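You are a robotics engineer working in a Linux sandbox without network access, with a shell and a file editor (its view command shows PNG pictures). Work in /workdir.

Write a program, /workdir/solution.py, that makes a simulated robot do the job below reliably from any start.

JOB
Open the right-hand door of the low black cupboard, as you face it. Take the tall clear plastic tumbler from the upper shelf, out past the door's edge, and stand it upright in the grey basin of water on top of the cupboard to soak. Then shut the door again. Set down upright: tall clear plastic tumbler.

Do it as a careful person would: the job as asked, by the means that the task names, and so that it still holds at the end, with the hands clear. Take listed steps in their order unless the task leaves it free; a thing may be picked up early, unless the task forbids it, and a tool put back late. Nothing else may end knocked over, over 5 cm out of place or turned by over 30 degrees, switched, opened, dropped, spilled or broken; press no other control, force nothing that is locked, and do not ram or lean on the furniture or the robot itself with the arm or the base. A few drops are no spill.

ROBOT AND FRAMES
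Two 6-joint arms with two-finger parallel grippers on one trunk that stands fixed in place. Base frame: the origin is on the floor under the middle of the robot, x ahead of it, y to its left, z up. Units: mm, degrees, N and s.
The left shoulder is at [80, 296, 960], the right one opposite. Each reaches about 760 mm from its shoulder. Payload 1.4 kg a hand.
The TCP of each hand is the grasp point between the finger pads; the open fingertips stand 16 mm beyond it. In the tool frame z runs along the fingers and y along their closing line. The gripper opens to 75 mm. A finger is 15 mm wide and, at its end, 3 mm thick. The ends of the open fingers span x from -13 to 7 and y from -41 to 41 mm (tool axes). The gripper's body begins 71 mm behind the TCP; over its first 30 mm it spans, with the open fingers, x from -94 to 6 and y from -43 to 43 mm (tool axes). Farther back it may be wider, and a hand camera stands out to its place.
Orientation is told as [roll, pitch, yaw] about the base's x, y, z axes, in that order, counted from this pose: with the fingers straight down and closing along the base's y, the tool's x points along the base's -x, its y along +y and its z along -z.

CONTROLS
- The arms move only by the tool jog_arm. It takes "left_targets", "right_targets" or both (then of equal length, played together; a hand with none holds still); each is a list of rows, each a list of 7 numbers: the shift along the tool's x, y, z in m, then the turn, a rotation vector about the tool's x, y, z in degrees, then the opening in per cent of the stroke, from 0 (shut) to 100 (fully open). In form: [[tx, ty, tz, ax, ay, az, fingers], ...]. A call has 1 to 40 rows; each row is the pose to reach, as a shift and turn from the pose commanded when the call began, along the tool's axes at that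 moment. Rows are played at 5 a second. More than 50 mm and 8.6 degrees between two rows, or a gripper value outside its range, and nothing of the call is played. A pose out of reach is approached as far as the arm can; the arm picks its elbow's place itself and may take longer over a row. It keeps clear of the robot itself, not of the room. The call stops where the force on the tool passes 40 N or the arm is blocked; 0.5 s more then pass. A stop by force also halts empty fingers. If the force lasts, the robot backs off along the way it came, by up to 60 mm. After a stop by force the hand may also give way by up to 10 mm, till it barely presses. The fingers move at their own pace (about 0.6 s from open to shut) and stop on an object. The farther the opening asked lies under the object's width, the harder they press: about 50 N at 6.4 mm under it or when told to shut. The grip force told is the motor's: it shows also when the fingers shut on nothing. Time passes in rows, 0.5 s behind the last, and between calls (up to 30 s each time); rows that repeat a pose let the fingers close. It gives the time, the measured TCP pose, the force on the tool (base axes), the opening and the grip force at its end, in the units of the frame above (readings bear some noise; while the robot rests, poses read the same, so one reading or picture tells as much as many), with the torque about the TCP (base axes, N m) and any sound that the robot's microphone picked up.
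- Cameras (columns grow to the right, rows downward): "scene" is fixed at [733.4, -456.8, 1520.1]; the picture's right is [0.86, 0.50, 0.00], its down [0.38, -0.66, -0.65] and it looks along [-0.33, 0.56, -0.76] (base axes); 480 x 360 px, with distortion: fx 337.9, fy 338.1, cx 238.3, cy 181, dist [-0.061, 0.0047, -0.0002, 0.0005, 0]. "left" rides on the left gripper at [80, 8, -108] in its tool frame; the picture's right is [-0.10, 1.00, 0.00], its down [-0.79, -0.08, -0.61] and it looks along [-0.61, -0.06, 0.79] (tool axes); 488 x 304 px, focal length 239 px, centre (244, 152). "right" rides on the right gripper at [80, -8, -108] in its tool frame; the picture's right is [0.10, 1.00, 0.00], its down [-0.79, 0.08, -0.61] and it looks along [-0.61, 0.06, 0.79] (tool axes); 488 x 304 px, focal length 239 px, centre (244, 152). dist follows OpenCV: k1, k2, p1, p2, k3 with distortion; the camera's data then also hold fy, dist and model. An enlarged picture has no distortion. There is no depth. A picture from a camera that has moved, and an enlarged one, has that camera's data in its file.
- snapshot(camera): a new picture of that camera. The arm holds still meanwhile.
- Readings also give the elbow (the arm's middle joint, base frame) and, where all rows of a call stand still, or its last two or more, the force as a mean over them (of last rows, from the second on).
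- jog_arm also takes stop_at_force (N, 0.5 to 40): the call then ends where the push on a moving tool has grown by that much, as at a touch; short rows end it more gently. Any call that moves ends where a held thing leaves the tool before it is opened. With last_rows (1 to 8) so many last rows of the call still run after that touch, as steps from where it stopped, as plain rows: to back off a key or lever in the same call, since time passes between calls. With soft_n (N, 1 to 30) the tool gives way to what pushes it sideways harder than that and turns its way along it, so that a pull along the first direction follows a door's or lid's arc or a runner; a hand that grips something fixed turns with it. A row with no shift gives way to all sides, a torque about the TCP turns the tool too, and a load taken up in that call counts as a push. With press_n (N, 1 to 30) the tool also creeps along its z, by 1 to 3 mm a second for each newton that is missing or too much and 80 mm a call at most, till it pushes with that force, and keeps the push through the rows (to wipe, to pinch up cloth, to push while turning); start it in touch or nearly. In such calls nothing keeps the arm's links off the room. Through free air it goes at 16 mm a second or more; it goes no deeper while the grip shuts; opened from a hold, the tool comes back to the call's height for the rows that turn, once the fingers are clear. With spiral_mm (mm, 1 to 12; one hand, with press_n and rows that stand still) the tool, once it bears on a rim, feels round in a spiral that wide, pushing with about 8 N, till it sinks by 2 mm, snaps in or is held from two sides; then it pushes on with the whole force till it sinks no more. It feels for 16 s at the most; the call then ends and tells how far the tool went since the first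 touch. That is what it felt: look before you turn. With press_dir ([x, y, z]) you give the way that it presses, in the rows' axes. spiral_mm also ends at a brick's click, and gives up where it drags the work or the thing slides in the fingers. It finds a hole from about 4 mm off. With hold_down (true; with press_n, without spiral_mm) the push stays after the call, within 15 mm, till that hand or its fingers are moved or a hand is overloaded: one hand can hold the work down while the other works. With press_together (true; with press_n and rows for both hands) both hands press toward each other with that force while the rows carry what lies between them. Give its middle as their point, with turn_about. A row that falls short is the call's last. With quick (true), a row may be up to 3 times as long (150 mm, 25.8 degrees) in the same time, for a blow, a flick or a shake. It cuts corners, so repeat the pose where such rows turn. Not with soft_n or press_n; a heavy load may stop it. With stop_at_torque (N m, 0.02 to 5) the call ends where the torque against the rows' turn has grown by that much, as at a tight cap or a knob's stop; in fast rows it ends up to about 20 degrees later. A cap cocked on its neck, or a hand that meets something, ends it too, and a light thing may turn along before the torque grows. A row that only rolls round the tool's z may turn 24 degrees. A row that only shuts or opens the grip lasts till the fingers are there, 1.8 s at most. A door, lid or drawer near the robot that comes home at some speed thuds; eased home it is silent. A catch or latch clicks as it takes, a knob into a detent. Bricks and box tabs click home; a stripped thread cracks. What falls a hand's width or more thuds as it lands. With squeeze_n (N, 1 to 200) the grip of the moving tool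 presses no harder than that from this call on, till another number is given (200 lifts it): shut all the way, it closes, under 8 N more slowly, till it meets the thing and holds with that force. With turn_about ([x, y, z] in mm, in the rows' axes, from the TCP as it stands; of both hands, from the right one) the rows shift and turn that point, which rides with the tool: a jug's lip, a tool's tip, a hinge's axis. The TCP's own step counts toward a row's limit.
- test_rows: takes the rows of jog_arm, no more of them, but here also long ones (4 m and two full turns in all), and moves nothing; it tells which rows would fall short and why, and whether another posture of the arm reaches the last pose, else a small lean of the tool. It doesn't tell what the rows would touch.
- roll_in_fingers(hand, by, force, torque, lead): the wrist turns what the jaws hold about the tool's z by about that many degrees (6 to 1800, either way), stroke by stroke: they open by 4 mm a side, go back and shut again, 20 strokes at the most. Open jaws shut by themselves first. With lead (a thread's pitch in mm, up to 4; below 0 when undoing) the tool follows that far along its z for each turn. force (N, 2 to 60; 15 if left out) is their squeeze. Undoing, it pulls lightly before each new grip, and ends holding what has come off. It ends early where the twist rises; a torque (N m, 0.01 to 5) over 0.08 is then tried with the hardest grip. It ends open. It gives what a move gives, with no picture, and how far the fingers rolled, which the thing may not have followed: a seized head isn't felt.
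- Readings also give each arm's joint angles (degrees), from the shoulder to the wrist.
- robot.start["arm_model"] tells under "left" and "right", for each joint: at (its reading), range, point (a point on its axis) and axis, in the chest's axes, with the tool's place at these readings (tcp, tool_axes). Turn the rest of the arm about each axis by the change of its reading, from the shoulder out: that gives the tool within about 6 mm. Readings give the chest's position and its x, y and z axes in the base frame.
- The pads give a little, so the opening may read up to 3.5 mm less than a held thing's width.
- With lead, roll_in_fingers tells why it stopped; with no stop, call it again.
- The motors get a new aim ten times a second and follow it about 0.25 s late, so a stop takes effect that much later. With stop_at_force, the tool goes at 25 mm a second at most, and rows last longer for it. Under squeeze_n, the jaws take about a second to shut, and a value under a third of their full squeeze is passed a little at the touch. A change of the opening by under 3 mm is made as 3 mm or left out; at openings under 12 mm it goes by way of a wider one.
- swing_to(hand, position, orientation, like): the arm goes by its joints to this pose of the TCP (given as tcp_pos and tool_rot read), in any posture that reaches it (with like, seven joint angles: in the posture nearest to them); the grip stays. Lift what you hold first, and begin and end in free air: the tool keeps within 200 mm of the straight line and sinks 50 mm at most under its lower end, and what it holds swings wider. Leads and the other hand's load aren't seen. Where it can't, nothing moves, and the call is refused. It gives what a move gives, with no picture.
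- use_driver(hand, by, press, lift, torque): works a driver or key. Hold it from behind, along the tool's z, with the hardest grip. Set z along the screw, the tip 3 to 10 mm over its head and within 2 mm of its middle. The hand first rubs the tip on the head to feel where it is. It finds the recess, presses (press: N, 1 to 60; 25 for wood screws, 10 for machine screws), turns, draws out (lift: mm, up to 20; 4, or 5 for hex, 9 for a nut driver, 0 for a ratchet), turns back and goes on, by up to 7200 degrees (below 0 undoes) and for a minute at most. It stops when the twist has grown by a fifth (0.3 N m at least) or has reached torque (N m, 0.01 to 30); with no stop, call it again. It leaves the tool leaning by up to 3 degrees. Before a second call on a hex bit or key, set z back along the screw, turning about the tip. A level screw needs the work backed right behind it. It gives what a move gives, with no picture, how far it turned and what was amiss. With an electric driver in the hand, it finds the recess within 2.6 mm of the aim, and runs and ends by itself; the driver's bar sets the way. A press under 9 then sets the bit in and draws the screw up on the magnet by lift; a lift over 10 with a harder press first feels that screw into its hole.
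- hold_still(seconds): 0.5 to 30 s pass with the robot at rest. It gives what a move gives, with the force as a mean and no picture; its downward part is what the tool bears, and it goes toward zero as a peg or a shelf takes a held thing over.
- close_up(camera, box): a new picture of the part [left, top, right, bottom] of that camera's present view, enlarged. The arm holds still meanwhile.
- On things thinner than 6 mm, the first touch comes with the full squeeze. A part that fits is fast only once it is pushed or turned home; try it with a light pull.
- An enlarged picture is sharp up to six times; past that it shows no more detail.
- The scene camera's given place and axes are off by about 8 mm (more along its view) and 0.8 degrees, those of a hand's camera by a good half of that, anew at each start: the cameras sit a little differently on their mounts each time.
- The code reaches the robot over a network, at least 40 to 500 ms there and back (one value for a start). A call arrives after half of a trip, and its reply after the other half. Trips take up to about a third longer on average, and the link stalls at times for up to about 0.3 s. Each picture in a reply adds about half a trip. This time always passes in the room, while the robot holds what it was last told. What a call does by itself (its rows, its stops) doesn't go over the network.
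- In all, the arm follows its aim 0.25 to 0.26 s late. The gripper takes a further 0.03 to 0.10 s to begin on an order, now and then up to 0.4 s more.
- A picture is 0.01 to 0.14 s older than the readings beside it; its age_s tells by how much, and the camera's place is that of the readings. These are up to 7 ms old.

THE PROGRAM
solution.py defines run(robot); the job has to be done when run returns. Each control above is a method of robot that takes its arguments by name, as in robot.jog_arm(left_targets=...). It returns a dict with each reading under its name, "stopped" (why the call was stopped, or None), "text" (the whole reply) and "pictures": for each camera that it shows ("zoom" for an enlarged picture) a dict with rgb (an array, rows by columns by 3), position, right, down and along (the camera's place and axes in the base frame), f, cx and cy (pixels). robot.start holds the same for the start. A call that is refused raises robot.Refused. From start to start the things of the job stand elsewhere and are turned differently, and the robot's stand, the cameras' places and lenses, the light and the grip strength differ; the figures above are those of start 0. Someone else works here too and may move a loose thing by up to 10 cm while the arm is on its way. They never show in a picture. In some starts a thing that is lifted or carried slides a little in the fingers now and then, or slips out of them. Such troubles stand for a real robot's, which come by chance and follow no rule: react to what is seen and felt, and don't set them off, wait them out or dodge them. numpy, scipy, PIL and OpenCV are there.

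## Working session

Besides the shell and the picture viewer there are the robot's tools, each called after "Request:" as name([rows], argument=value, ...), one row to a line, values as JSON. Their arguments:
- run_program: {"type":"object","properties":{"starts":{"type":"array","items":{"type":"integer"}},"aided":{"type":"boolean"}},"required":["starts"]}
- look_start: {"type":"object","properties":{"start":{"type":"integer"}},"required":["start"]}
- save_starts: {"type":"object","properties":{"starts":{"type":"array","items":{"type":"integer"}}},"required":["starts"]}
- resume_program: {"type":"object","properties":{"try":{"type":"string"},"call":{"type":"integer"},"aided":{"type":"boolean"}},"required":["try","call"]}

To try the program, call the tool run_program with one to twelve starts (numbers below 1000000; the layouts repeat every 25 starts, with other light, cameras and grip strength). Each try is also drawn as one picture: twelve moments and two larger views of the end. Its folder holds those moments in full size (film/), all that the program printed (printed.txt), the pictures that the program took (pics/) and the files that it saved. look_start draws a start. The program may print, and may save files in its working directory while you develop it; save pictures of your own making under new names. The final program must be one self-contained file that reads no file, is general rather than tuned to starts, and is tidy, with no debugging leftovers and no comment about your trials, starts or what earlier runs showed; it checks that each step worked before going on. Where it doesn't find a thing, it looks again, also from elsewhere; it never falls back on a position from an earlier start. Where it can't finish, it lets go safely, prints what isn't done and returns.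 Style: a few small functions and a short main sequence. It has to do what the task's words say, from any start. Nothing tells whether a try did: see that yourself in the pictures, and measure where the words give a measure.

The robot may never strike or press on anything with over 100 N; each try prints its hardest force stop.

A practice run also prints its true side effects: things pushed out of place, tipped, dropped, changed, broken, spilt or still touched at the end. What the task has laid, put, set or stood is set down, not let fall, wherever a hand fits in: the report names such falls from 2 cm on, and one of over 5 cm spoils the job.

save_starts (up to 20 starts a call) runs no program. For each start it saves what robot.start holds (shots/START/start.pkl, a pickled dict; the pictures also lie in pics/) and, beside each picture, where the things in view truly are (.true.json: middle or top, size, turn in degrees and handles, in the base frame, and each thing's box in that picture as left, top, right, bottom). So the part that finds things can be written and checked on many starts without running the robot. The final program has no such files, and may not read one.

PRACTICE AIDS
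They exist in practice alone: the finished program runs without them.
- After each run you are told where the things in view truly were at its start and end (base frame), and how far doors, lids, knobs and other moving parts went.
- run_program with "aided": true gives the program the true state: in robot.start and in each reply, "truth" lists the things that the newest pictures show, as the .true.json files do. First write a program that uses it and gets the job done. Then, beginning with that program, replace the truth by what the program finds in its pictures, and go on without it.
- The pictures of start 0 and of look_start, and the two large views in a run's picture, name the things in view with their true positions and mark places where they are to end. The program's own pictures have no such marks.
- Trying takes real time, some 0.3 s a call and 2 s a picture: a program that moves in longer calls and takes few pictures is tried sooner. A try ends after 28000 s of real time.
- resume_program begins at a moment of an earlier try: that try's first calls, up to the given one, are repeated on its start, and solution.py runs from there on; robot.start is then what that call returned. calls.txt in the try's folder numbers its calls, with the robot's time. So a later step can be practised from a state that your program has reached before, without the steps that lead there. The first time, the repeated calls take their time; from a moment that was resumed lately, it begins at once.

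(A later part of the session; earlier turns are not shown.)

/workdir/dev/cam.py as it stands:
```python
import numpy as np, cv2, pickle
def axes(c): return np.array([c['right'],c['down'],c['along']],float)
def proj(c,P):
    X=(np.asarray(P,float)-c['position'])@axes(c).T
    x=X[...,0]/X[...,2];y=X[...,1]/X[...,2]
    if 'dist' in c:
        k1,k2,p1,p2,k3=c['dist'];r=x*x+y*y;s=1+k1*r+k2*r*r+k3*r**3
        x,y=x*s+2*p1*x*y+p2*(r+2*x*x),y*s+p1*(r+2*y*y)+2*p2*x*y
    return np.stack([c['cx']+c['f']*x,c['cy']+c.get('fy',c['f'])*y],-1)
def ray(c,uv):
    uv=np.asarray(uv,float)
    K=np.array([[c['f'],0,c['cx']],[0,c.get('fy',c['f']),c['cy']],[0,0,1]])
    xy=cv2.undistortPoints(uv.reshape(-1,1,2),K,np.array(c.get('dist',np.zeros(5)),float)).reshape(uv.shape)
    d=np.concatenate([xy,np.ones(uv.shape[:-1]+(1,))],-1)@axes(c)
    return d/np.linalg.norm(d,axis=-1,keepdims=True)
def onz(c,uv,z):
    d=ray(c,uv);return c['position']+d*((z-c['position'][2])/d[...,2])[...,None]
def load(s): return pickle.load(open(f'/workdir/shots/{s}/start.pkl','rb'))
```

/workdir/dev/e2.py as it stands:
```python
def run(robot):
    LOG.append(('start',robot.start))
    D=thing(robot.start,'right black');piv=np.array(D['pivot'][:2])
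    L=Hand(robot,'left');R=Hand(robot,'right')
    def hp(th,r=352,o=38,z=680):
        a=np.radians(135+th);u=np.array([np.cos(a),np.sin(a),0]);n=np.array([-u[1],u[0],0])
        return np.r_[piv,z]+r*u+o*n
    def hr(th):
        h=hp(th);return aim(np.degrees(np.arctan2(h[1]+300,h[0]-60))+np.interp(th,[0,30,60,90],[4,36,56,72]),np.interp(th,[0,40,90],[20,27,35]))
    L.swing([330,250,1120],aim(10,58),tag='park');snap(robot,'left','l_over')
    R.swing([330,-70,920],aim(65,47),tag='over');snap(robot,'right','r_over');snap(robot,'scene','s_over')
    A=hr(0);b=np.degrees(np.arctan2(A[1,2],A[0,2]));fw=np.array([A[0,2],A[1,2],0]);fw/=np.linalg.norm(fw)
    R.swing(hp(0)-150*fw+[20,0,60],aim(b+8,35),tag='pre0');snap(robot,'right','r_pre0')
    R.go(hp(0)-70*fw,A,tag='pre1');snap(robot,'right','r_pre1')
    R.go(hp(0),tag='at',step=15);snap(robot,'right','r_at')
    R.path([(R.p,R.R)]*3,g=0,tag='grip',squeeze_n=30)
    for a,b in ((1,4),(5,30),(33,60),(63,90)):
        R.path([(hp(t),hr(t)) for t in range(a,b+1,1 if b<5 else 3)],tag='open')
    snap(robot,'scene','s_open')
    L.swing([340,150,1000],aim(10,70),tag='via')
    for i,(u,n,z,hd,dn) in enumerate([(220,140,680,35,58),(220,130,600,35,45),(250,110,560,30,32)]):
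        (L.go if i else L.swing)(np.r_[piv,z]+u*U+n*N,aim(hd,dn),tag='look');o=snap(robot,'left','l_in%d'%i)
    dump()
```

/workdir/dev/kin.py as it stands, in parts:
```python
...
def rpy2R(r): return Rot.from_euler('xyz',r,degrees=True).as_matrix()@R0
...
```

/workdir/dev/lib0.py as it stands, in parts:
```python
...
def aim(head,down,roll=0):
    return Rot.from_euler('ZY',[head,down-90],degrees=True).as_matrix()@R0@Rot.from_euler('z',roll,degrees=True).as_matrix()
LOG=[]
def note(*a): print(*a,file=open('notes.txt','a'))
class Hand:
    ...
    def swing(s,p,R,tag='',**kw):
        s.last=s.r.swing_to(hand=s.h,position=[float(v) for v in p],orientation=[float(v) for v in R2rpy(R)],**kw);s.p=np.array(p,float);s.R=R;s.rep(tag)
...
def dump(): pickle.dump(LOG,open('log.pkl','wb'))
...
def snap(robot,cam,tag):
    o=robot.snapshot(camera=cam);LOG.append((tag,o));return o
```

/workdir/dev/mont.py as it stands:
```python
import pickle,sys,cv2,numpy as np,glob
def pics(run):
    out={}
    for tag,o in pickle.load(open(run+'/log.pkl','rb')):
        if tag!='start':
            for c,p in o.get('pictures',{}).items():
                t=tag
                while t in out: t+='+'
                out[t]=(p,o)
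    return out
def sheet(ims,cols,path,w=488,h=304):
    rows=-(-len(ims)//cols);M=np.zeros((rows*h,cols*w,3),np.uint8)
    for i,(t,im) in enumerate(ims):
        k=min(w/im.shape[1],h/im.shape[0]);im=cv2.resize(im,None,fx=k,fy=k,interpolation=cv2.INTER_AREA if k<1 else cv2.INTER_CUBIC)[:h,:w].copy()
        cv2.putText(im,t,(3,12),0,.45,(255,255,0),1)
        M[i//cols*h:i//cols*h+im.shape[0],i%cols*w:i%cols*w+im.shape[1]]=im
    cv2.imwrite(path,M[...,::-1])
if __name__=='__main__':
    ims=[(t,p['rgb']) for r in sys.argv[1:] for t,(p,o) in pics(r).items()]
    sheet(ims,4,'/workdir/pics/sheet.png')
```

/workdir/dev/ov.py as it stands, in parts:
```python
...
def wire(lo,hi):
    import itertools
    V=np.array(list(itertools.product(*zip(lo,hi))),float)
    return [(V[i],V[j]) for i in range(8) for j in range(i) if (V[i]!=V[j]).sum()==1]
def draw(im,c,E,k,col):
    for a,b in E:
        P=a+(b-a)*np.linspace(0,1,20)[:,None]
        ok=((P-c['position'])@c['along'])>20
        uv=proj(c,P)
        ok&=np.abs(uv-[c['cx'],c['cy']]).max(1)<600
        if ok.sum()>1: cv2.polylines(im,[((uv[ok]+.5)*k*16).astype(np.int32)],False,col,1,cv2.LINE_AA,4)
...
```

View /workdir/pics/sheet.png

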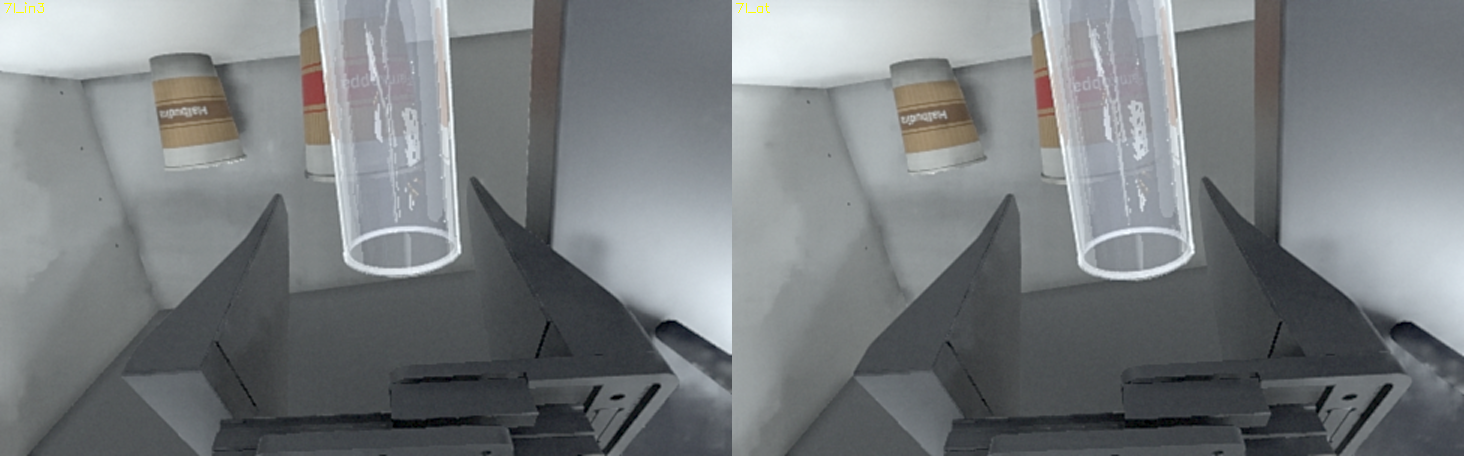

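Request:
run_program(starts=[13])

```text
start 13: the program crashed; ended at 2 s after 3 calls; force stops 0; side effects: none; picture: runs/008_start13/film.png
truly, at the start (base frame, mm): right black cupboard door middle [569.0, 118.0, 441.0], turned to 0.0 degrees (shut 0.0, open 108.0); carton front flap middle [468.0, 395.0, 998.0], turned to -0.0 degrees (shut 0.0, open 200.0); carton right flap middle [537.0, 363.0, 994.0], turned to -0.0 degrees (shut 0.0, open 200.0); spares carton middle [502.0, 417.0, 896.0], turned -57.0 degrees; carton back flap middle [536.0, 439.0, 998.0], turned to -0.0 degrees (shut 0.0, open 200.0)
truly, at the end (base frame, mm): right black cupboard door middle [569.0, 118.0, 441.0], turned to 0.0 degrees (shut 0.0, open 108.0); carton front flap middle [468.0, 395.0, 998.0], turned to -0.0 degrees (shut 0.0, open 200.0); carton right flap middle [537.0, 363.0, 994.0], turned to -0.0 degrees (shut 0.0, open 200.0); spares carton middle [502.0, 417.0, 896.0], turned -57.0 degrees; carton back flap middle [536.0, 439.0, 998.0], turned to -0.0 degrees (shut 0.0, open 200.0); water basin middle [696.0, 272.0, 829.0], turned 62.0 degrees
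truly, parts that move: right black cupboard door turns from 0 (shut) to 108 (open) degrees: 0 at the start, 0 to 0 on the way, 0 at the end; carton front flap turns from 0 (shut) to 200 (open) degrees: -0 at the start, -0 to -0 on the way, -0 at the end; carton right flap turns from 0 (shut) to 200 (open) degrees: -0 at the start, -0 to -0 on the way, -0 at the end; carton back flap turns from 0 (shut) to 200 (open) degrees: -0 at the start, -0 to -0 on the way, -0 at the end
Traceback (most recent call last):
  File "solution.py", line 55, in run
    R.swing(p,aim(hd,dn));zoom(p-90*R.R[:,2]-20*R.R[:,0],'z%d'%i,85)
    ~~~~~~~^^^^^^^^^^^^^^
  File "solution.py", line 36, in swing
    s.last=s.r.swing_to(hand=s.h,position=[float(v) for v in p],orientation=[float(v) for v in R2rpy(R)],**kw);s.p=np.array(p,float);s.R=R;s.rep(tag)
           ~~~~~~~~~~~~^^^^^^^^^^^^^^^^^^^^^^^^^^^^^^^^^^^^^^^^^^^^^^^^^^^^^^^^^^^^^^^^^^^^^^^^^^^^^^^^^^^^^^^
Refused: it found no way there; nothing moved
```

```bash
cd /workdir/dev; cat > e4.py <<'E'
def run(robot):
    R=Hand(robot,'right');L=Hand(robot,'left')
    L.swing([330,330,1120],aim(10,58))
    c=robot.start['pictures']['scene']
    def zoom(p,tag,h=50):
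        X=np.array([c['right'],c['down'],c['along']])@(p-c['position']);u=c['cx']+c['f']*X[0]/X[2];v=c['cy']+c['f']*X[1]/X[2]
        o=robot.close_up(camera='scene',box=[int(u-h*4/3),int(v-h),int(u+h*4/3),int(v+h)]);LOG.append((tag,o))
    p=np.array([520,-180,1000.])
    for i,(hd,dn,ro) in enumerate([(15,20,0),(15,20,-60),(15,20,30),(15,20,110),(-50,20,0),(70,60,0)]):
        try: R.swing(p,aim(hd,dn,ro));zoom(p-90*R.R[:,2]-10*R.R[:,0],'z%d'%i,75)
        except robot.Refused as e: note(i,e)
    dump()
E
cat lib0.py e4.py > ../solution.py
```

```text
(no output)
```

Request:
run_program(starts=[13], aided=true)

```text
start 13: the program ran to its end; ended at 11 s after 13 calls; force stops 0; side effects: none; picture: runs/009_start13/film.png
truly, at the start (base frame, mm): right black cupboard door middle [569.0, 118.0, 441.0], turned to 0.0 degrees (shut 0.0, open 108.0); carton front flap middle [468.0, 395.0, 998.0], turned to -0.0 degrees (shut 0.0, open 200.0); carton right flap middle [537.0, 363.0, 994.0], turned to -0.0 degrees (shut 0.0, open 200.0); spares carton middle [502.0, 417.0, 896.0], turned -57.0 degrees; carton back flap middle [536.0, 439.0, 998.0], turned to -0.0 degrees (shut 0.0, open 200.0)
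truly, at the end (base frame, mm): right black cupboard door middle [569.0, 118.0, 441.0], turned to 0.0 degrees (shut 0.0, open 108.0); carton front flap middle [468.0, 395.0, 998.0], turned to -0.0 degrees (shut 0.0, open 200.0); carton right flap middle [537.0, 363.0, 994.0], turned to -0.0 degrees (shut 0.0, open 200.0); carton back flap middle [536.0, 439.0, 998.0], turned to -0.0 degrees (shut 0.0, open 200.0); spares carton middle [502.0, 417.0, 896.0], turned -57.0 degrees
truly, parts that move: right black cupboard door turns from 0 (shut) to 108 (open) degrees: 0 at the start, 0 to 0 on the way, 0 at the end; carton front flap turns from 0 (shut) to 200 (open) degrees: -0 at the start, -0 to -0 on the way, -0 at the end; carton right flap turns from 0 (shut) to 200 (open) degrees: -0 at the start, -0 to -0 on the way, -0 at the end; carton back flap turns from 0 (shut) to 200 (open) degrees: -0 at the start, -0 to -0 on the way, -0 at the end
```

```bash
cd /workdir/dev; cat > gs.py <<'E'
from mont import *
from ov import *
from kin import rpy2R
ims=[]
for t,(c,o) in pics('../runs/009_start13').items():
    p=np.array(o['right_tcp_pos']);R=rpy2R(o['right_tool_rot'])
    im=(255*(c['rgb']/255)**.55).astype(np.uint8).copy()
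    T=lambda E:[(p+R@np.array(a),p+R@np.array(b)) for a,b in E]
    draw(im,c,T(wire([-94,-43,-101],[6,43,-71])),1,(255,0,0))
    E=[]
    for s in(-1,1): E+=[((-3,39*s,16),(-6,75*s,-62)),((-3,39*s,16),(-6,38*s,-62)),((-3,39*s,16),(-82,38*s,-62)),((-82,38*s,-62),(-82,75*s,-62)),((-6,75*s,-62),(-82,75*s,-62))]
    draw(im,c,T(E),1,(0,255,0));draw(im,c,T(wire([70,-18,-118],[90,2,-98])),1,(255,255,0))
    ims.append((t,im))
print(im.shape)
sheet(ims,3,'/workdir/pics/sheet.png',600,450)
E
python3 gs.py
```

```text
Traceback (most recent call last):
  File "/workdir/dev/gs.py", line 6, in <module>
    p=np.array(o['right_tcp_pos']);R=rpy2R(o['right_tool_rot'])
               ~^^^^^^^^^^^^^^^^^
KeyError: 'right_tcp_pos'
```

View /workdir/pics/sheet.png

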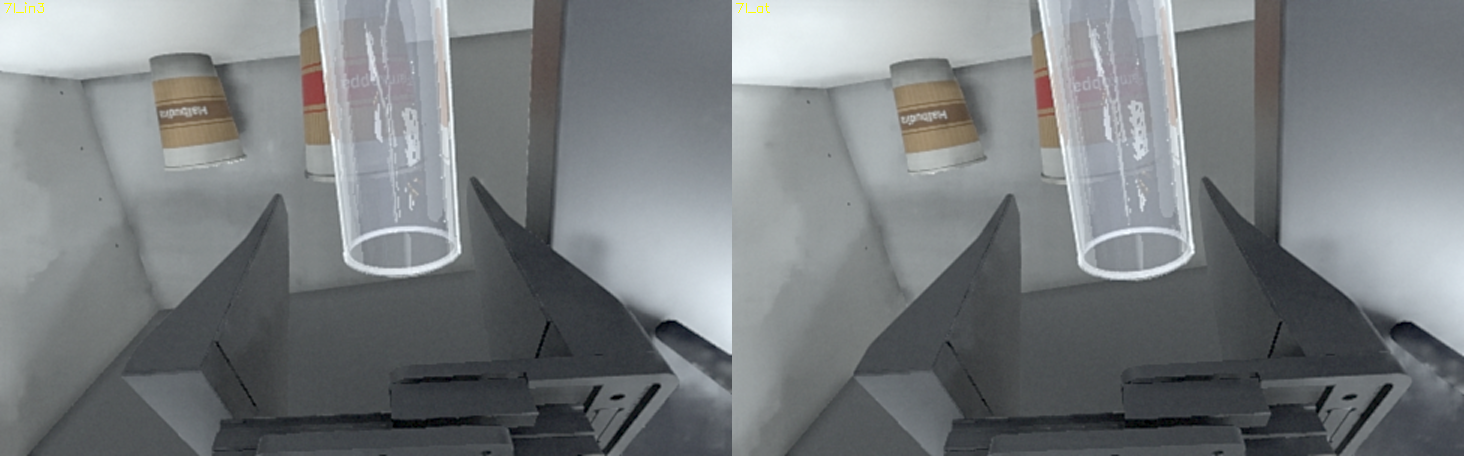

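```bash
cd /workdir/dev; python3 - <<'E'
s=open('mont.py').read()
s=s.replace("    for tag,o in pickle.load(open(run+'/log.pkl','rb')):\n","    last={}\n    for tag,o in pickle.load(open(run+'/log.pkl','rb')):\n        o=last={**last,'pictures':{},**o}\n")
open('mont.py','w').write(s)
E
python3 gs.py; python3 -c "
import pickle
for t,o in pickle.load(open('../runs/007_start7/log.pkl','rb')):
    if t=='l_in3': print(o.keys())"
```

```text
(358, 480, 3)
dict_keys(['stopped', 'text', 'taken', 'truth', 'pictures'])
```

View /workdir/pics/sheet.png

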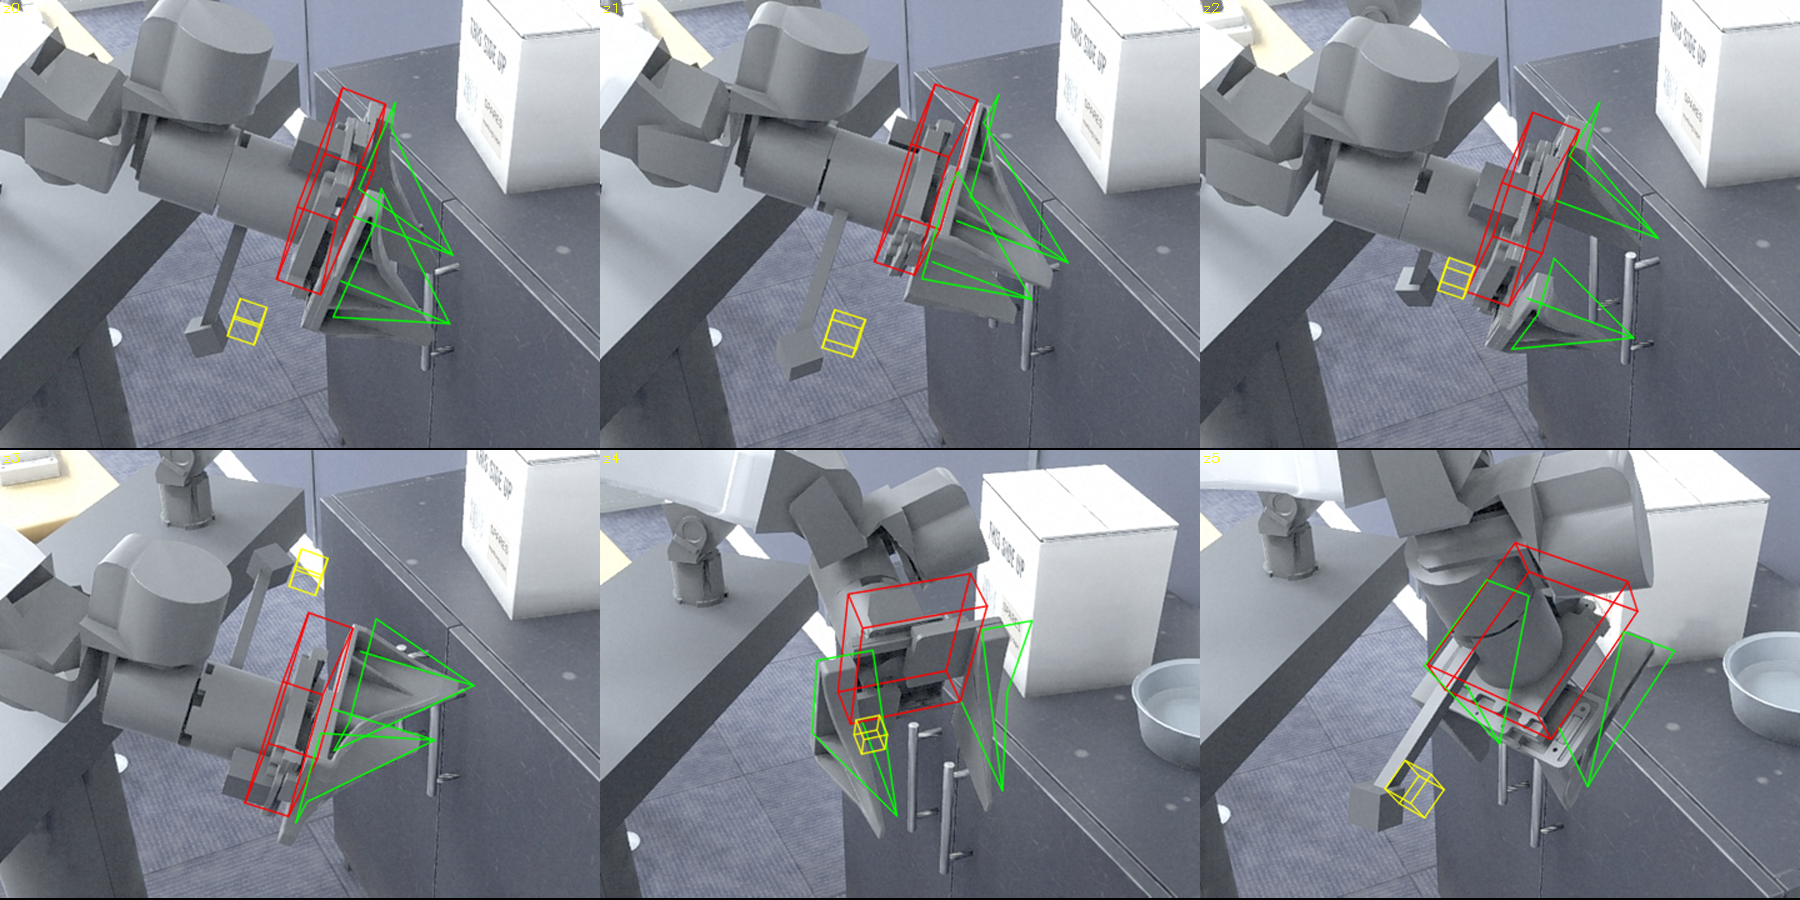

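```bash
cd /workdir/dev; python3 - <<'E'
s=open('e2.py').read()
s=s.replace("[(220,140,680,35,58),(220,130,600,35,45),(250,110,560,30,32)]","[(240,140,630,46,50),(250,90,580,48,36)]").replace("snap(robot,'right','r_at')","pass").replace(";snap(robot,'scene','s_over')","")
open('e2.py','w').write(s)
E
cat lib0.py e2.py > ../solution.py
```

```text
(no output)
```

Request:
run_program(starts=[10,12,13,14,15,16,17,18,19,20,21,22], aided=true)

```text
start 10: the program ran to its end; ended at 26 s after 20 calls; force stops 0; side effects: cupboard door2 is still touched; picture: runs/010_start10/film.png
truly, at the start (base frame, mm): right black cupboard door middle [499.0, 188.0, 441.0], turned to 0.0 degrees (shut 0.0, open 108.0); carton front flap middle [397.0, 466.0, 998.0], turned to -0.0 degrees (shut 0.0, open 200.0); carton right flap middle [467.0, 433.0, 994.0], turned to -0.0 degrees (shut 0.0, open 200.0); spares carton middle [431.0, 488.0, 896.0], turned -57.0 degrees; carton back flap middle [465.0, 510.0, 998.0], turned to -0.0 degrees (shut 0.0, open 200.0)
truly, at the end (base frame, mm): right black cupboard door middle [486.0, -93.0, 441.0], turned to 89.9 degrees (shut 0.0, open 108.0); tall tumbler middle [425.0, 339.0, 519.0], turned -45.0 degrees; paper cup middle [498.0, 400.0, 505.0], turned -68.0 degrees; left black cupboard door middle [217.0, 470.0, 441.0], turned to 0.0 degrees (shut 0.0, open 108.0); water basin middle [697.0, 235.0, 829.0], turned 168.0 degrees; paper cup middle [742.0, 395.0, 505.0], turned -44.0 degrees; spares carton middle [431.0, 488.0, 896.0], turned -57.0 degrees
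truly, parts that move: right black cupboard door turns from 0 (shut) to 108 (open) degrees: 0 at the start, 0 to 89.9 on the way, 89.9 at the end; carton front flap turns from 0 (shut) to 200 (open) degrees: -0 at the start, -0 to -0 on the way, -0 at the end; carton right flap turns from 0 (shut) to 200 (open) degrees: -0 at the start, -0 to -0 on the way, -0 at the end; carton back flap turns from 0 (shut) to 200 (open) degrees: -0 at the start, -0 to -0 on the way, -0 at the end; left black cupboard door turns from 0 (shut) to 108 (open) degrees: 0 at the start, 0 to 0 on the way, 0 at the end

start 12: the program ran to its end; ended at 29 s after 20 calls; force stops 0; side effects: cupboard door2 is still touched; picture: runs/010_start12/film.png
truly, at the start (base frame, mm): right black cupboard door middle [534.0, 153.0, 441.0], turned to 0.0 degrees (shut 0.0, open 108.0); water basin top [705.0, 230.0, 804.0], turned -27.0 degrees; carton front flap middle [433.0, 430.0, 998.0], turned to -0.0 degrees (shut 0.0, open 200.0); carton right flap middle [502.0, 398.0, 994.0], turned to -0.0 degrees (shut 0.0, open 200.0); spares carton middle [467.0, 453.0, 896.0], turned -57.0 degrees; carton back flap middle [501.0, 475.0, 998.0], turned to -0.0 degrees (shut 0.0, open 200.0)
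truly, at the end (base frame, mm): right black cupboard door middle [524.0, -131.0, 441.0], turned to 90.9 degrees (shut 0.0, open 108.0); tall tumbler middle [528.0, 236.0, 519.0], turned -45.0 degrees; water basin top [705.0, 230.0, 804.0], turned -27.0 degrees; paper cup middle [601.0, 297.0, 505.0], turned -68.0 degrees; water basin middle [705.0, 230.0, 829.0], turned -27.0 degrees; left black cupboard door middle [252.0, 435.0, 441.0], turned to 0.0 degrees (shut 0.0, open 108.0); spares carton middle [467.0, 453.0, 896.0], turned -57.0 degrees
truly, parts that move: right black cupboard door turns from 0 (shut) to 108 (open) degrees: 0 at the start, 0 to 90.9 on the way, 90.9 at the end; carton front flap turns from 0 (shut) to 200 (open) degrees: -0 at the start, -0 to -0 on the way, -0 at the end; carton right flap turns from 0 (shut) to 200 (open) degrees: -0 at the start, -0 to -0 on the way, -0 at the end; carton back flap turns from 0 (shut) to 200 (open) degrees: -0 at the start, -0 to -0 on the way, -0 at the end; left black cupboard door turns from 0 (shut) to 108 (open) degrees: 0 at the start, 0 to 0 on the way, 0 at the end

start 13: the program ran to its end; ended at 24 s after 20 calls; force stops 0; side effects: cupboard door2 is still touched; picture: runs/010_start13/film.png
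truly, at the start (base frame, mm): right black cupboard door middle [569.0, 118.0, 441.0], turned to 0.0 degrees (shut 0.0, open 108.0); carton front flap middle [468.0, 395.0, 998.0], turned to -0.0 degrees (shut 0.0, open 200.0); carton right flap middle [537.0, 363.0, 994.0], turned to -0.0 degrees (shut 0.0, open 200.0); spares carton middle [502.0, 417.0, 896.0], turned -57.0 degrees; carton back flap middle [536.0, 439.0, 998.0], turned to -0.0 degrees (shut 0.0, open 200.0)
truly, at the end (base frame, mm): right black cupboard door middle [555.0, -162.0, 441.0], turned to 89.2 degrees (shut 0.0, open 108.0); tall tumbler middle [531.0, 233.0, 519.0], turned -45.0 degrees; water basin top [696.0, 272.0, 804.0], turned 62.0 degrees; paper cup middle [604.0, 294.0, 505.0], turned -68.0 degrees; water basin middle [696.0, 272.0, 829.0], turned 62.0 degrees; left black cupboard door middle [287.0, 400.0, 441.0], turned to 0.0 degrees (shut 0.0, open 108.0); paper cup middle [849.0, 288.0, 505.0], turned -44.0 degrees; spares carton middle [502.0, 417.0, 896.0], turned -57.0 degrees
truly, parts that move: right black cupboard door turns from 0 (shut) to 108 (open) degrees: 0 at the start, 0 to 89.2 on the way, 89.2 at the end; carton front flap turns from 0 (shut) to 200 (open) degrees: -0 at the start, -0 to -0 on the way, -0 at the end; carton right flap turns from 0 (shut) to 200 (open) degrees: -0 at the start, -0 to -0 on the way, -0 at the end; carton back flap turns from 0 (shut) to 200 (open) degrees: -0 at the start, -0 to -0 on the way, -0 at the end; left black cupboard door turns from 0 (shut) to 108 (open) degrees: 0 at the start, 0 to 0 on the way, 0 at the end

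start 14: the program ran to its end; ended at 23 s after 20 calls; force stops 0; side effects: cupboard door2 is still touched; picture: runs/010_start14/film.png
truly, at the start (base frame, mm): right black cupboard door middle [534.0, 224.0, 441.0], turned to 0.0 degrees (shut 0.0, open 108.0); water basin top [727.0, 346.0, 804.0], turned -31.0 degrees; carton front flap middle [433.0, 501.0, 998.0], turned to -0.0 degrees (shut 0.0, open 200.0); carton right flap middle [502.0, 469.0, 994.0], turned to -0.0 degrees (shut 0.0, open 200.0); spares carton middle [467.0, 523.0, 896.0], turned -57.0 degrees; carton left flap middle [431.0, 578.0, 994.0], turned to -0.0 degrees (shut 0.0, open 200.0); carton back flap middle [501.0, 545.0, 998.0], turned to -0.0 degrees (shut 0.0, open 200.0)
truly, at the end (base frame, mm): right black cupboard door middle [519.0, -55.0, 441.0], turned to 88.8 degrees (shut 0.0, open 108.0); tall tumbler middle [455.0, 380.0, 519.0], turned -45.0 degrees; water basin top [727.0, 346.0, 804.0], turned -31.0 degrees; paper cup middle [528.0, 441.0, 505.0], turned -68.0 degrees; left black cupboard door middle [252.0, 506.0, 441.0], turned to 0.0 degrees (shut 0.0, open 108.0); water basin middle [727.0, 346.0, 829.0], turned -31.0 degrees; paper cup middle [772.0, 436.0, 505.0], turned -44.0 degrees; spares carton middle [467.0, 523.0, 896.0], turned -57.0 degrees
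truly, parts that move: right black cupboard door turns from 0 (shut) to 108 (open) degrees: 0 at the start, 0 to 88.8 on the way, 88.8 at the end; carton front flap turns from 0 (shut) to 200 (open) degrees: -0 at the start, -0 to -0 on the way, -0 at the end; carton right flap turns from 0 (shut) to 200 (open) degrees: -0 at the start, -0 to -0 on the way, -0 at the end; carton left flap turns from 0 (shut) to 200 (open) degrees: -0 at the start, -0 to -0 on the way, -0 at the end; carton back flap turns from 0 (shut) to 200 (open) degrees: -0 at the start, -0 to -0 on the way, -0 at the end; left black cupboard door turns from 0 (shut) to 108 (open) degrees: 0 at the start, 0 to 0 on the way, 0 at the end

start 15: the program ran to its end; ended at 23 s after 20 calls; force stops 0; side effects: cupboard door2 is still touched; picture: runs/010_start15/film.png
truly, at the start (base frame, mm): right black cupboard door middle [534.0, 153.0, 441.0], turned to 0.0 degrees (shut 0.0, open 108.0); water basin top [737.0, 229.0, 804.0], turned -89.0 degrees; carton front flap middle [432.0, 431.0, 998.0], turned to -0.0 degrees (shut 0.0, open 200.0); carton right flap middle [502.0, 398.0, 994.0], turned to -0.0 degrees (shut 0.0, open 200.0); spares carton middle [467.0, 453.0, 896.0], turned -57.0 degrees; carton back flap middle [501.0, 475.0, 998.0], turned to -0.0 degrees (shut 0.0, open 200.0)
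truly, at the end (base frame, mm): right black cupboard door middle [518.0, -125.0, 441.0], turned to 88.6 degrees (shut 0.0, open 108.0); tall tumbler middle [616.0, 207.0, 519.0], turned -117.0 degrees; water basin top [737.0, 229.0, 804.0], turned -89.0 degrees; paper cup middle [575.0, 323.0, 505.0], turned -68.0 degrees; left black cupboard door middle [252.0, 435.0, 441.0], turned to 0.0 degrees (shut 0.0, open 108.0); water basin middle [737.0, 229.0, 829.0], turned -89.0 degrees; spares carton middle [467.0, 453.0, 896.0], turned -57.0 degrees; paper cup middle [819.0, 318.0, 505.0], turned -44.0 degrees
truly, parts that move: right black cupboard door turns from 0 (shut) to 108 (open) degrees: 0 at the start, 0 to 88.6 on the way, 88.6 at the end; carton front flap turns from 0 (shut) to 200 (open) degrees: -0 at the start, -0 to -0 on the way, -0 at the end; carton right flap turns from 0 (shut) to 200 (open) degrees: -0 at the start, -0 to -0 on the way, -0 at the end; carton back flap turns from 0 (shut) to 200 (open) degrees: -0 at the start, -0 to -0 on the way, -0 at the end; left black cupboard door turns from 0 (shut) to 108 (open) degrees: 0 at the start, 0 to 0 on the way, 0 at the end

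start 16: the program ran to its end; ended at 23 s after 20 calls; force stops 0; side effects: cupboard door2 is still touched; picture: runs/010_start16/film.png
truly, at the start (base frame, mm): right black cupboard door middle [499.0, 259.0, 441.0], turned to 0.0 degrees (shut 0.0, open 108.0); water basin top [610.0, 298.0, 804.0], turned -4.0 degrees; carton front flap middle [397.0, 537.0, 998.0], turned to -0.0 degrees (shut 0.0, open 200.0); carton right flap middle [467.0, 504.0, 994.0], turned to -0.0 degrees (shut 0.0, open 200.0); spares carton middle [431.0, 559.0, 896.0], turned -57.0 degrees; carton back flap middle [465.0, 581.0, 998.0], turned to -0.0 degrees (shut 0.0, open 200.0); water basin middle [610.0, 298.0, 829.0], turned -4.0 degrees
truly, at the end (base frame, mm): right black cupboard door middle [484.0, -20.0, 441.0], turned to 89.1 degrees (shut 0.0, open 108.0); tall tumbler middle [607.0, 257.0, 519.0], turned -50.0 degrees; water basin top [610.0, 298.0, 804.0], turned -4.0 degrees; paper cup middle [569.0, 400.0, 505.0], turned -68.0 degrees; water basin middle [610.0, 298.0, 829.0], turned -4.0 degrees; left black cupboard door middle [217.0, 541.0, 441.0], turned to 0.0 degrees (shut 0.0, open 108.0); spares carton middle [431.0, 559.0, 896.0], turned -57.0 degrees
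truly, parts that move: right black cupboard door turns from 0 (shut) to 108 (open) degrees: 0 at the start, 0 to 89.1 on the way, 89.1 at the end; carton front flap turns from 0 (shut) to 200 (open) degrees: -0 at the start, -0 to -0 on the way, -0 at the end; carton right flap turns from 0 (shut) to 200 (open) degrees: -0 at the start, -0 to -0 on the way, -0 at the end; carton back flap turns from 0 (shut) to 200 (open) degrees: -0 at the start, -0 to -0 on the way, -0 at the end; left black cupboard door turns from 0 (shut) to 108 (open) degrees: 0 at the start, 0 to 0 on the way, 0 at the end

start 17: the program ran to its end; ended at 32 s after 20 calls; force stops 0; side effects: cupboard door2 is still touched; picture: runs/010_start17/film.png
truly, at the start (base frame, mm): right black cupboard door middle [569.0, 189.0, 441.0], turned to 0.0 degrees (shut 0.0, open 108.0); carton front flap middle [468.0, 466.0, 998.0], turned to -0.0 degrees (shut 0.0, open 200.0); carton right flap middle [537.0, 434.0, 994.0], turned to -0.0 degrees (shut 0.0, open 200.0); spares carton middle [502.0, 488.0, 896.0], turned -57.0 degrees; carton back flap middle [536.0, 510.0, 998.0], turned to -0.0 degrees (shut 0.0, open 200.0)
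truly, at the end (base frame, mm): right black cupboard door middle [556.0, -92.0, 441.0], turned to 89.4 degrees (shut 0.0, open 108.0); tall tumbler middle [551.0, 283.0, 519.0], turned -45.0 degrees; water basin top [776.0, 337.0, 804.0], turned 91.0 degrees; paper cup middle [625.0, 344.0, 505.0], turned -68.0 degrees; left black cupboard door middle [287.0, 470.0, 441.0], turned to 0.0 degrees (shut 0.0, open 108.0); water basin middle [776.0, 337.0, 829.0], turned 91.0 degrees; spares carton middle [502.0, 488.0, 896.0], turned -57.0 degrees
truly, parts that move: right black cupboard door turns from 0 (shut) to 108 (open) degrees: 0 at the start, 0 to 89.4 on the way, 89.4 at the end; carton front flap turns from 0 (shut) to 200 (open) degrees: -0 at the start, -0 to -0 on the way, -0 at the end; carton right flap turns from 0 (shut) to 200 (open) degrees: -0 at the start, -0 to -0 on the way, -0 at the end; carton back flap turns from 0 (shut) to 200 (open) degrees: -0 at the start, -0 to -0 on the way, -0 at the end; carton left flap turns from 0 (shut) to 200 (open) degrees: -0 at the start, -0 to -0 on the way, -0 at the end; left black cupboard door turns from 0 (shut) to 108 (open) degrees: 0 at the start, 0 to 0 on the way, 0 at the end

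start 18: the program ran to its end; ended at 30 s after 20 calls; force stops 0; side effects: cupboard door2 is still touched; picture: runs/010_start18/film.png
truly, at the start (base frame, mm): right black cupboard door middle [534.0, 224.0, 441.0], turned to 0.0 degrees (shut 0.0, open 108.0); water basin top [614.0, 298.0, 804.0], turned -157.0 degrees; carton front flap middle [433.0, 501.0, 998.0], turned to -0.0 degrees (shut 0.0, open 200.0); carton right flap middle [502.0, 469.0, 994.0], turned to -0.0 degrees (shut 0.0, open 200.0); spares carton middle [467.0, 523.0, 896.0], turned -57.0 degrees; water basin middle [614.0, 298.0, 829.0], turned -157.0 degrees; carton back flap middle [501.0, 545.0, 998.0], turned to -0.0 degrees (shut 0.0, open 200.0)
truly, at the end (base frame, mm): right black cupboard door middle [517.0, -52.0, 441.0], turned to 87.9 degrees (shut 0.0, open 108.0); tall tumbler middle [528.0, 307.0, 519.0], turned -45.0 degrees; paper cup middle [601.0, 368.0, 505.0], turned -68.0 degrees; water basin middle [614.0, 298.0, 829.0], turned -157.0 degrees; left black cupboard door middle [252.0, 506.0, 441.0], turned to 0.0 degrees (shut 0.0, open 108.0); spares carton middle [467.0, 523.0, 896.0], turned -57.0 degrees
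truly, parts that move: right black cupboard door turns from 0 (shut) to 108 (open) degrees: 0 at the start, 0 to 87.9 on the way, 87.9 at the end; carton front flap turns from 0 (shut) to 200 (open) degrees: -0 at the start, -0 to -0 on the way, -0 at the end; carton right flap turns from 0 (shut) to 200 (open) degrees: -0 at the start, -0 to -0 on the way, -0 at the end; carton back flap turns from 0 (shut) to 200 (open) degrees: -0 at the start, -0 to -0 on the way, -0 at the end; left black cupboard door turns from 0 (shut) to 108 (open) degrees: 0 at the start, 0 to 0 on the way, 0 at the end

start 19: the program ran to its end; ended at 24 s after 20 calls; force stops 0; side effects: cupboard door2 is still touched; picture: runs/010_start19/film.png
truly, at the start (base frame, mm): right black cupboard door middle [499.0, 189.0, 441.0], turned to 0.0 degrees (shut 0.0, open 108.0); water basin top [698.0, 352.0, 804.0], turned 12.0 degrees; carton front flap middle [397.0, 466.0, 998.0], turned to -0.0 degrees (shut 0.0, open 200.0); carton right flap middle [467.0, 434.0, 994.0], turned to -0.0 degrees (shut 0.0, open 200.0); spares carton middle [431.0, 488.0, 896.0], turned -57.0 degrees; carton back flap middle [465.0, 510.0, 998.0], turned to -0.0 degrees (shut 0.0, open 200.0)
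truly, at the end (base frame, mm): right black cupboard door middle [485.0, -91.0, 441.0], turned to 89.4 degrees (shut 0.0, open 108.0); tall tumbler middle [443.0, 366.0, 519.0], turned 123.0 degrees; water basin top [698.0, 352.0, 804.0], turned 12.0 degrees; paper cup middle [575.0, 323.0, 505.0], turned -68.0 degrees; left black cupboard door middle [217.0, 470.0, 441.0], turned to 0.0 degrees (shut 0.0, open 108.0); water basin middle [698.0, 352.0, 829.0], turned 12.0 degrees; spares carton middle [431.0, 488.0, 896.0], turned -57.0 degrees
truly, parts that move: right black cupboard door turns from 0 (shut) to 108 (open) degrees: 0 at the start, 0 to 89.4 on the way, 89.4 at the end; carton front flap turns from 0 (shut) to 200 (open) degrees: -0 at the start, -0 to -0 on the way, -0 at the end; carton right flap turns from 0 (shut) to 200 (open) degrees: -0 at the start, -0 to -0 on the way, -0 at the end; carton back flap turns from 0 (shut) to 200 (open) degrees: -0 at the start, -0 to -0 on the way, -0 at the end; left black cupboard door turns from 0 (shut) to 108 (open) degrees: 0 at the start, 0 to 0 on the way, 0 at the end

start 20: the program ran to its end; ended at 24 s after 20 calls; force stops 0; side effects: cupboard door2 is still touched; picture: runs/010_start20/film.png
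truly, at the start (base frame, mm): right black cupboard door middle [640.0, 118.0, 441.0], turned to 0.0 degrees (shut 0.0, open 108.0); water basin top [744.0, 249.0, 804.0], turned 137.0 degrees; carton front flap middle [539.0, 395.0, 998.0], turned to -0.0 degrees (shut 0.0, open 200.0); carton right flap middle [608.0, 363.0, 994.0], turned to -0.0 degrees (shut 0.0, open 200.0); spares carton middle [573.0, 417.0, 896.0], turned -57.0 degrees; carton back flap middle [607.0, 440.0, 998.0], turned to -0.0 degrees (shut 0.0, open 200.0)
truly, at the end (base frame, mm): right black cupboard door middle [624.0, -160.0, 441.0], turned to 88.5 degrees (shut 0.0, open 108.0); tall tumbler middle [641.0, 194.0, 519.0], turned -45.0 degrees; water basin top [744.0, 249.0, 804.0], turned 137.0 degrees; paper cup middle [714.0, 255.0, 505.0], turned -68.0 degrees; water basin middle [744.0, 249.0, 829.0], turned 137.0 degrees; left black cupboard door middle [358.0, 400.0, 441.0], turned to 0.0 degrees (shut 0.0, open 108.0); spares carton middle [573.0, 417.0, 896.0], turned -57.0 degrees
truly, parts that move: right black cupboard door turns from 0 (shut) to 108 (open) degrees: 0 at the start, 0 to 88.5 on the way, 88.5 at the end; carton front flap turns from 0 (shut) to 200 (open) degrees: -0 at the start, -0 to -0 on the way, -0 at the end; carton right flap turns from 0 (shut) to 200 (open) degrees: -0 at the start, -0 to -0 on the way, -0 at the end; carton back flap turns from 0 (shut) to 200 (open) degrees: -0 at the start, -0 to -0 on the way, -0 at the end; left black cupboard door turns from 0 (shut) to 108 (open) degrees: 0 at the start, 0 to 0 on the way, 0 at the end

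start 21: the program ran to its end; ended at 29 s after 20 calls; force stops 0; side effects: cupboard door2 is still touched; picture: runs/010_start21/film.png
truly, at the start (base frame, mm): right black cupboard door middle [463.0, 224.0, 441.0], turned to 0.0 degrees (shut 0.0, open 108.0); water basin top [612.0, 307.0, 804.0], turned 141.0 degrees; carton right flap middle [431.0, 469.0, 994.0], turned to -0.0 degrees (shut 0.0, open 200.0); carton front flap middle [362.0, 501.0, 998.0], turned to -0.0 degrees (shut 0.0, open 200.0); carton back flap middle [430.0, 545.0, 998.0], turned to -0.0 degrees (shut 0.0, open 200.0); spares carton middle [396.0, 523.0, 896.0], turned -57.0 degrees; water basin middle [612.0, 307.0, 829.0], turned 141.0 degrees
truly, at the end (base frame, mm): right black cupboard door middle [448.0, -55.0, 441.0], turned to 88.7 degrees (shut 0.0, open 108.0); tall tumbler middle [444.0, 320.0, 519.0], turned -45.0 degrees; paper cup middle [518.0, 380.0, 505.0], turned -68.0 degrees; water basin middle [612.0, 307.0, 829.0], turned 141.0 degrees; left black cupboard door middle [181.0, 506.0, 441.0], turned to 0.0 degrees (shut 0.0, open 108.0); spares carton middle [396.0, 523.0, 896.0], turned -57.0 degrees; paper cup middle [762.0, 375.0, 505.0], turned -44.0 degrees
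truly, parts that move: right black cupboard door turns from 0 (shut) to 108 (open) degrees: 0 at the start, 0 to 88.7 on the way, 88.7 at the end; carton right flap turns from 0 (shut) to 200 (open) degrees: -0 at the start, -0 to -0 on the way, -0 at the end; carton front flap turns from 0 (shut) to 200 (open) degrees: -0 at the start, -0 to -0 on the way, -0 at the end; carton back flap turns from 0 (shut) to 200 (open) degrees: -0 at the start, -0 to -0 on the way, -0 at the end; left black cupboard door turns from 0 (shut) to 108 (open) degrees: 0 at the start, 0 to 0 on the way, 0 at the end

start 22: the program ran to its end; ended at 26 s after 20 calls; force stops 0; side effects: cupboard door2 is still touched; picture: runs/010_start22/film.png
truly, at the start (base frame, mm): right black cupboard door middle [569.0, 118.0, 441.0], turned to 0.0 degrees (shut 0.0, open 108.0); water basin top [723.0, 164.0, 804.0], turned -68.0 degrees; carton front flap middle [468.0, 395.0, 998.0], turned to -0.0 degrees (shut 0.0, open 200.0); carton right flap middle [537.0, 363.0, 994.0], turned to -0.0 degrees (shut 0.0, open 200.0); spares carton middle [502.0, 417.0, 896.0], turned -57.0 degrees; carton back flap middle [536.0, 440.0, 998.0], turned to -0.0 degrees (shut 0.0, open 200.0)
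truly, at the end (base frame, mm): right black cupboard door middle [554.0, -161.0, 441.0], turned to 88.9 degrees (shut 0.0, open 108.0); tall tumbler middle [556.0, 197.0, 519.0], turned 50.0 degrees; water basin top [723.0, 164.0, 804.0], turned -68.0 degrees; paper cup middle [639.0, 259.0, 505.0], turned -68.0 degrees; water basin middle [723.0, 164.0, 829.0], turned -68.0 degrees; left black cupboard door middle [287.0, 400.0, 441.0], turned to 0.0 degrees (shut 0.0, open 108.0); spares carton middle [502.0, 417.0, 896.0], turned -57.0 degrees
truly, parts that move: right black cupboard door turns from 0 (shut) to 108 (open) degrees: 0 at the start, 0 to 88.9 on the way, 88.9 at the end; carton front flap turns from 0 (shut) to 200 (open) degrees: -0 at the start, -0 to -0 on the way, -0 at the end; carton right flap turns from 0 (shut) to 200 (open) degrees: -0 at the start, -0 to -0 on the way, -0 at the end; carton back flap turns from 0 (shut) to 200 (open) degrees: -0 at the start, -0 to -0 on the way, -0 at the end; left black cupboard door turns from 0 (shut) to 108 (open) degrees: 0 at the start, 0 to 0 on the way, 0 at the end
```

Request:
run_program(starts=[23,24], aided=true)

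```text
start 23: the program ran to its end; ended at 30 s after 20 calls; force stops 0; side effects: cupboard door2 is still touched; picture: runs/011_start23/film.png
truly, at the start (base frame, mm): right black cupboard door middle [499.0, 188.0, 441.0], turned to 0.0 degrees (shut 0.0, open 108.0); water basin top [680.0, 370.0, 804.0], turned 11.0 degrees; carton front flap middle [397.0, 466.0, 998.0], turned to -0.0 degrees (shut 0.0, open 200.0); carton right flap middle [467.0, 433.0, 994.0], turned to -0.0 degrees (shut 0.0, open 200.0); spares carton middle [431.0, 488.0, 896.0], turned -57.0 degrees; carton back flap middle [465.0, 510.0, 998.0], turned to -0.0 degrees (shut 0.0, open 200.0); water basin middle [680.0, 370.0, 829.0], turned 11.0 degrees
truly, at the end (base frame, mm): right black cupboard door middle [489.0, -96.0, 441.0], turned to 91.2 degrees (shut 0.0, open 108.0); tall tumbler middle [478.0, 286.0, 519.0], turned -45.0 degrees; water basin top [680.0, 370.0, 804.0], turned 11.0 degrees; paper cup middle [552.0, 346.0, 505.0], turned -68.0 degrees; left black cupboard door middle [217.0, 470.0, 441.0], turned to 0.0 degrees (shut 0.0, open 108.0); water basin middle [680.0, 370.0, 829.0], turned 11.0 degrees; spares carton middle [431.0, 488.0, 896.0], turned -57.0 degrees
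truly, parts that move: right black cupboard door turns from 0 (shut) to 108 (open) degrees: 0 at the start, 0 to 91.2 on the way, 91.2 at the end; carton front flap turns from 0 (shut) to 200 (open) degrees: -0 at the start, -0 to -0 on the way, -0 at the end; carton right flap turns from 0 (shut) to 200 (open) degrees: -0 at the start, -0 to -0 on the way, -0 at the end; carton back flap turns from 0 (shut) to 200 (open) degrees: -0 at the start, -0 to -0 on the way, -0 at the end; left black cupboard door turns from 0 (shut) to 108 (open) degrees: 0 at the start, 0 to 0 on the way, 0 at the end

start 24: the program ran to its end; ended at 23 s after 20 calls; force stops 0; side effects: cupboard door2 is still touched; picture: runs/011_start24/film.png
truly, at the start (base frame, mm): right black cupboard door middle [534.0, 224.0, 441.0], turned to 0.0 degrees (shut 0.0, open 108.0); water basin top [646.0, 318.0, 804.0], turned 34.0 degrees; carton front flap middle [433.0, 501.0, 998.0], turned to -0.0 degrees (shut 0.0, open 200.0); carton right flap middle [502.0, 469.0, 994.0], turned to -0.0 degrees (shut 0.0, open 200.0); spares carton middle [467.0, 523.0, 896.0], turned -57.0 degrees; carton back flap middle [501.0, 545.0, 998.0], turned to -0.0 degrees (shut 0.0, open 200.0); water basin middle [646.0, 318.0, 829.0], turned 34.0 degrees
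truly, at the end (base frame, mm): right black cupboard door middle [522.0, -58.0, 441.0], turned to 90.1 degrees (shut 0.0, open 108.0); tall tumbler middle [639.0, 214.0, 519.0], turned 61.0 degrees; water basin top [646.0, 318.0, 804.0], turned 34.0 degrees; paper cup middle [605.0, 364.0, 505.0], turned -68.0 degrees; water basin middle [646.0, 318.0, 829.0], turned 34.0 degrees; left black cupboard door middle [252.0, 506.0, 441.0], turned to 0.0 degrees (shut 0.0, open 108.0); spares carton middle [467.0, 523.0, 896.0], turned -57.0 degrees
truly, parts that move: right black cupboard door turns from 0 (shut) to 108 (open) degrees: 0 at the start, 0 to 90.1 on the way, 90.1 at the end; carton front flap turns from 0 (shut) to 200 (open) degrees: -0 at the start, -0 to -0 on the way, -0 at the end; carton right flap turns from 0 (shut) to 200 (open) degrees: -0 at the start, -0 to -0 on the way, -0 at the end; carton back flap turns from 0 (shut) to 200 (open) degrees: -0 at the start, -0 to -0 on the way, -0 at the end; left black cupboard door turns from 0 (shut) to 108 (open) degrees: 0 at the start, 0 to 0 on the way, 0 at the end
```

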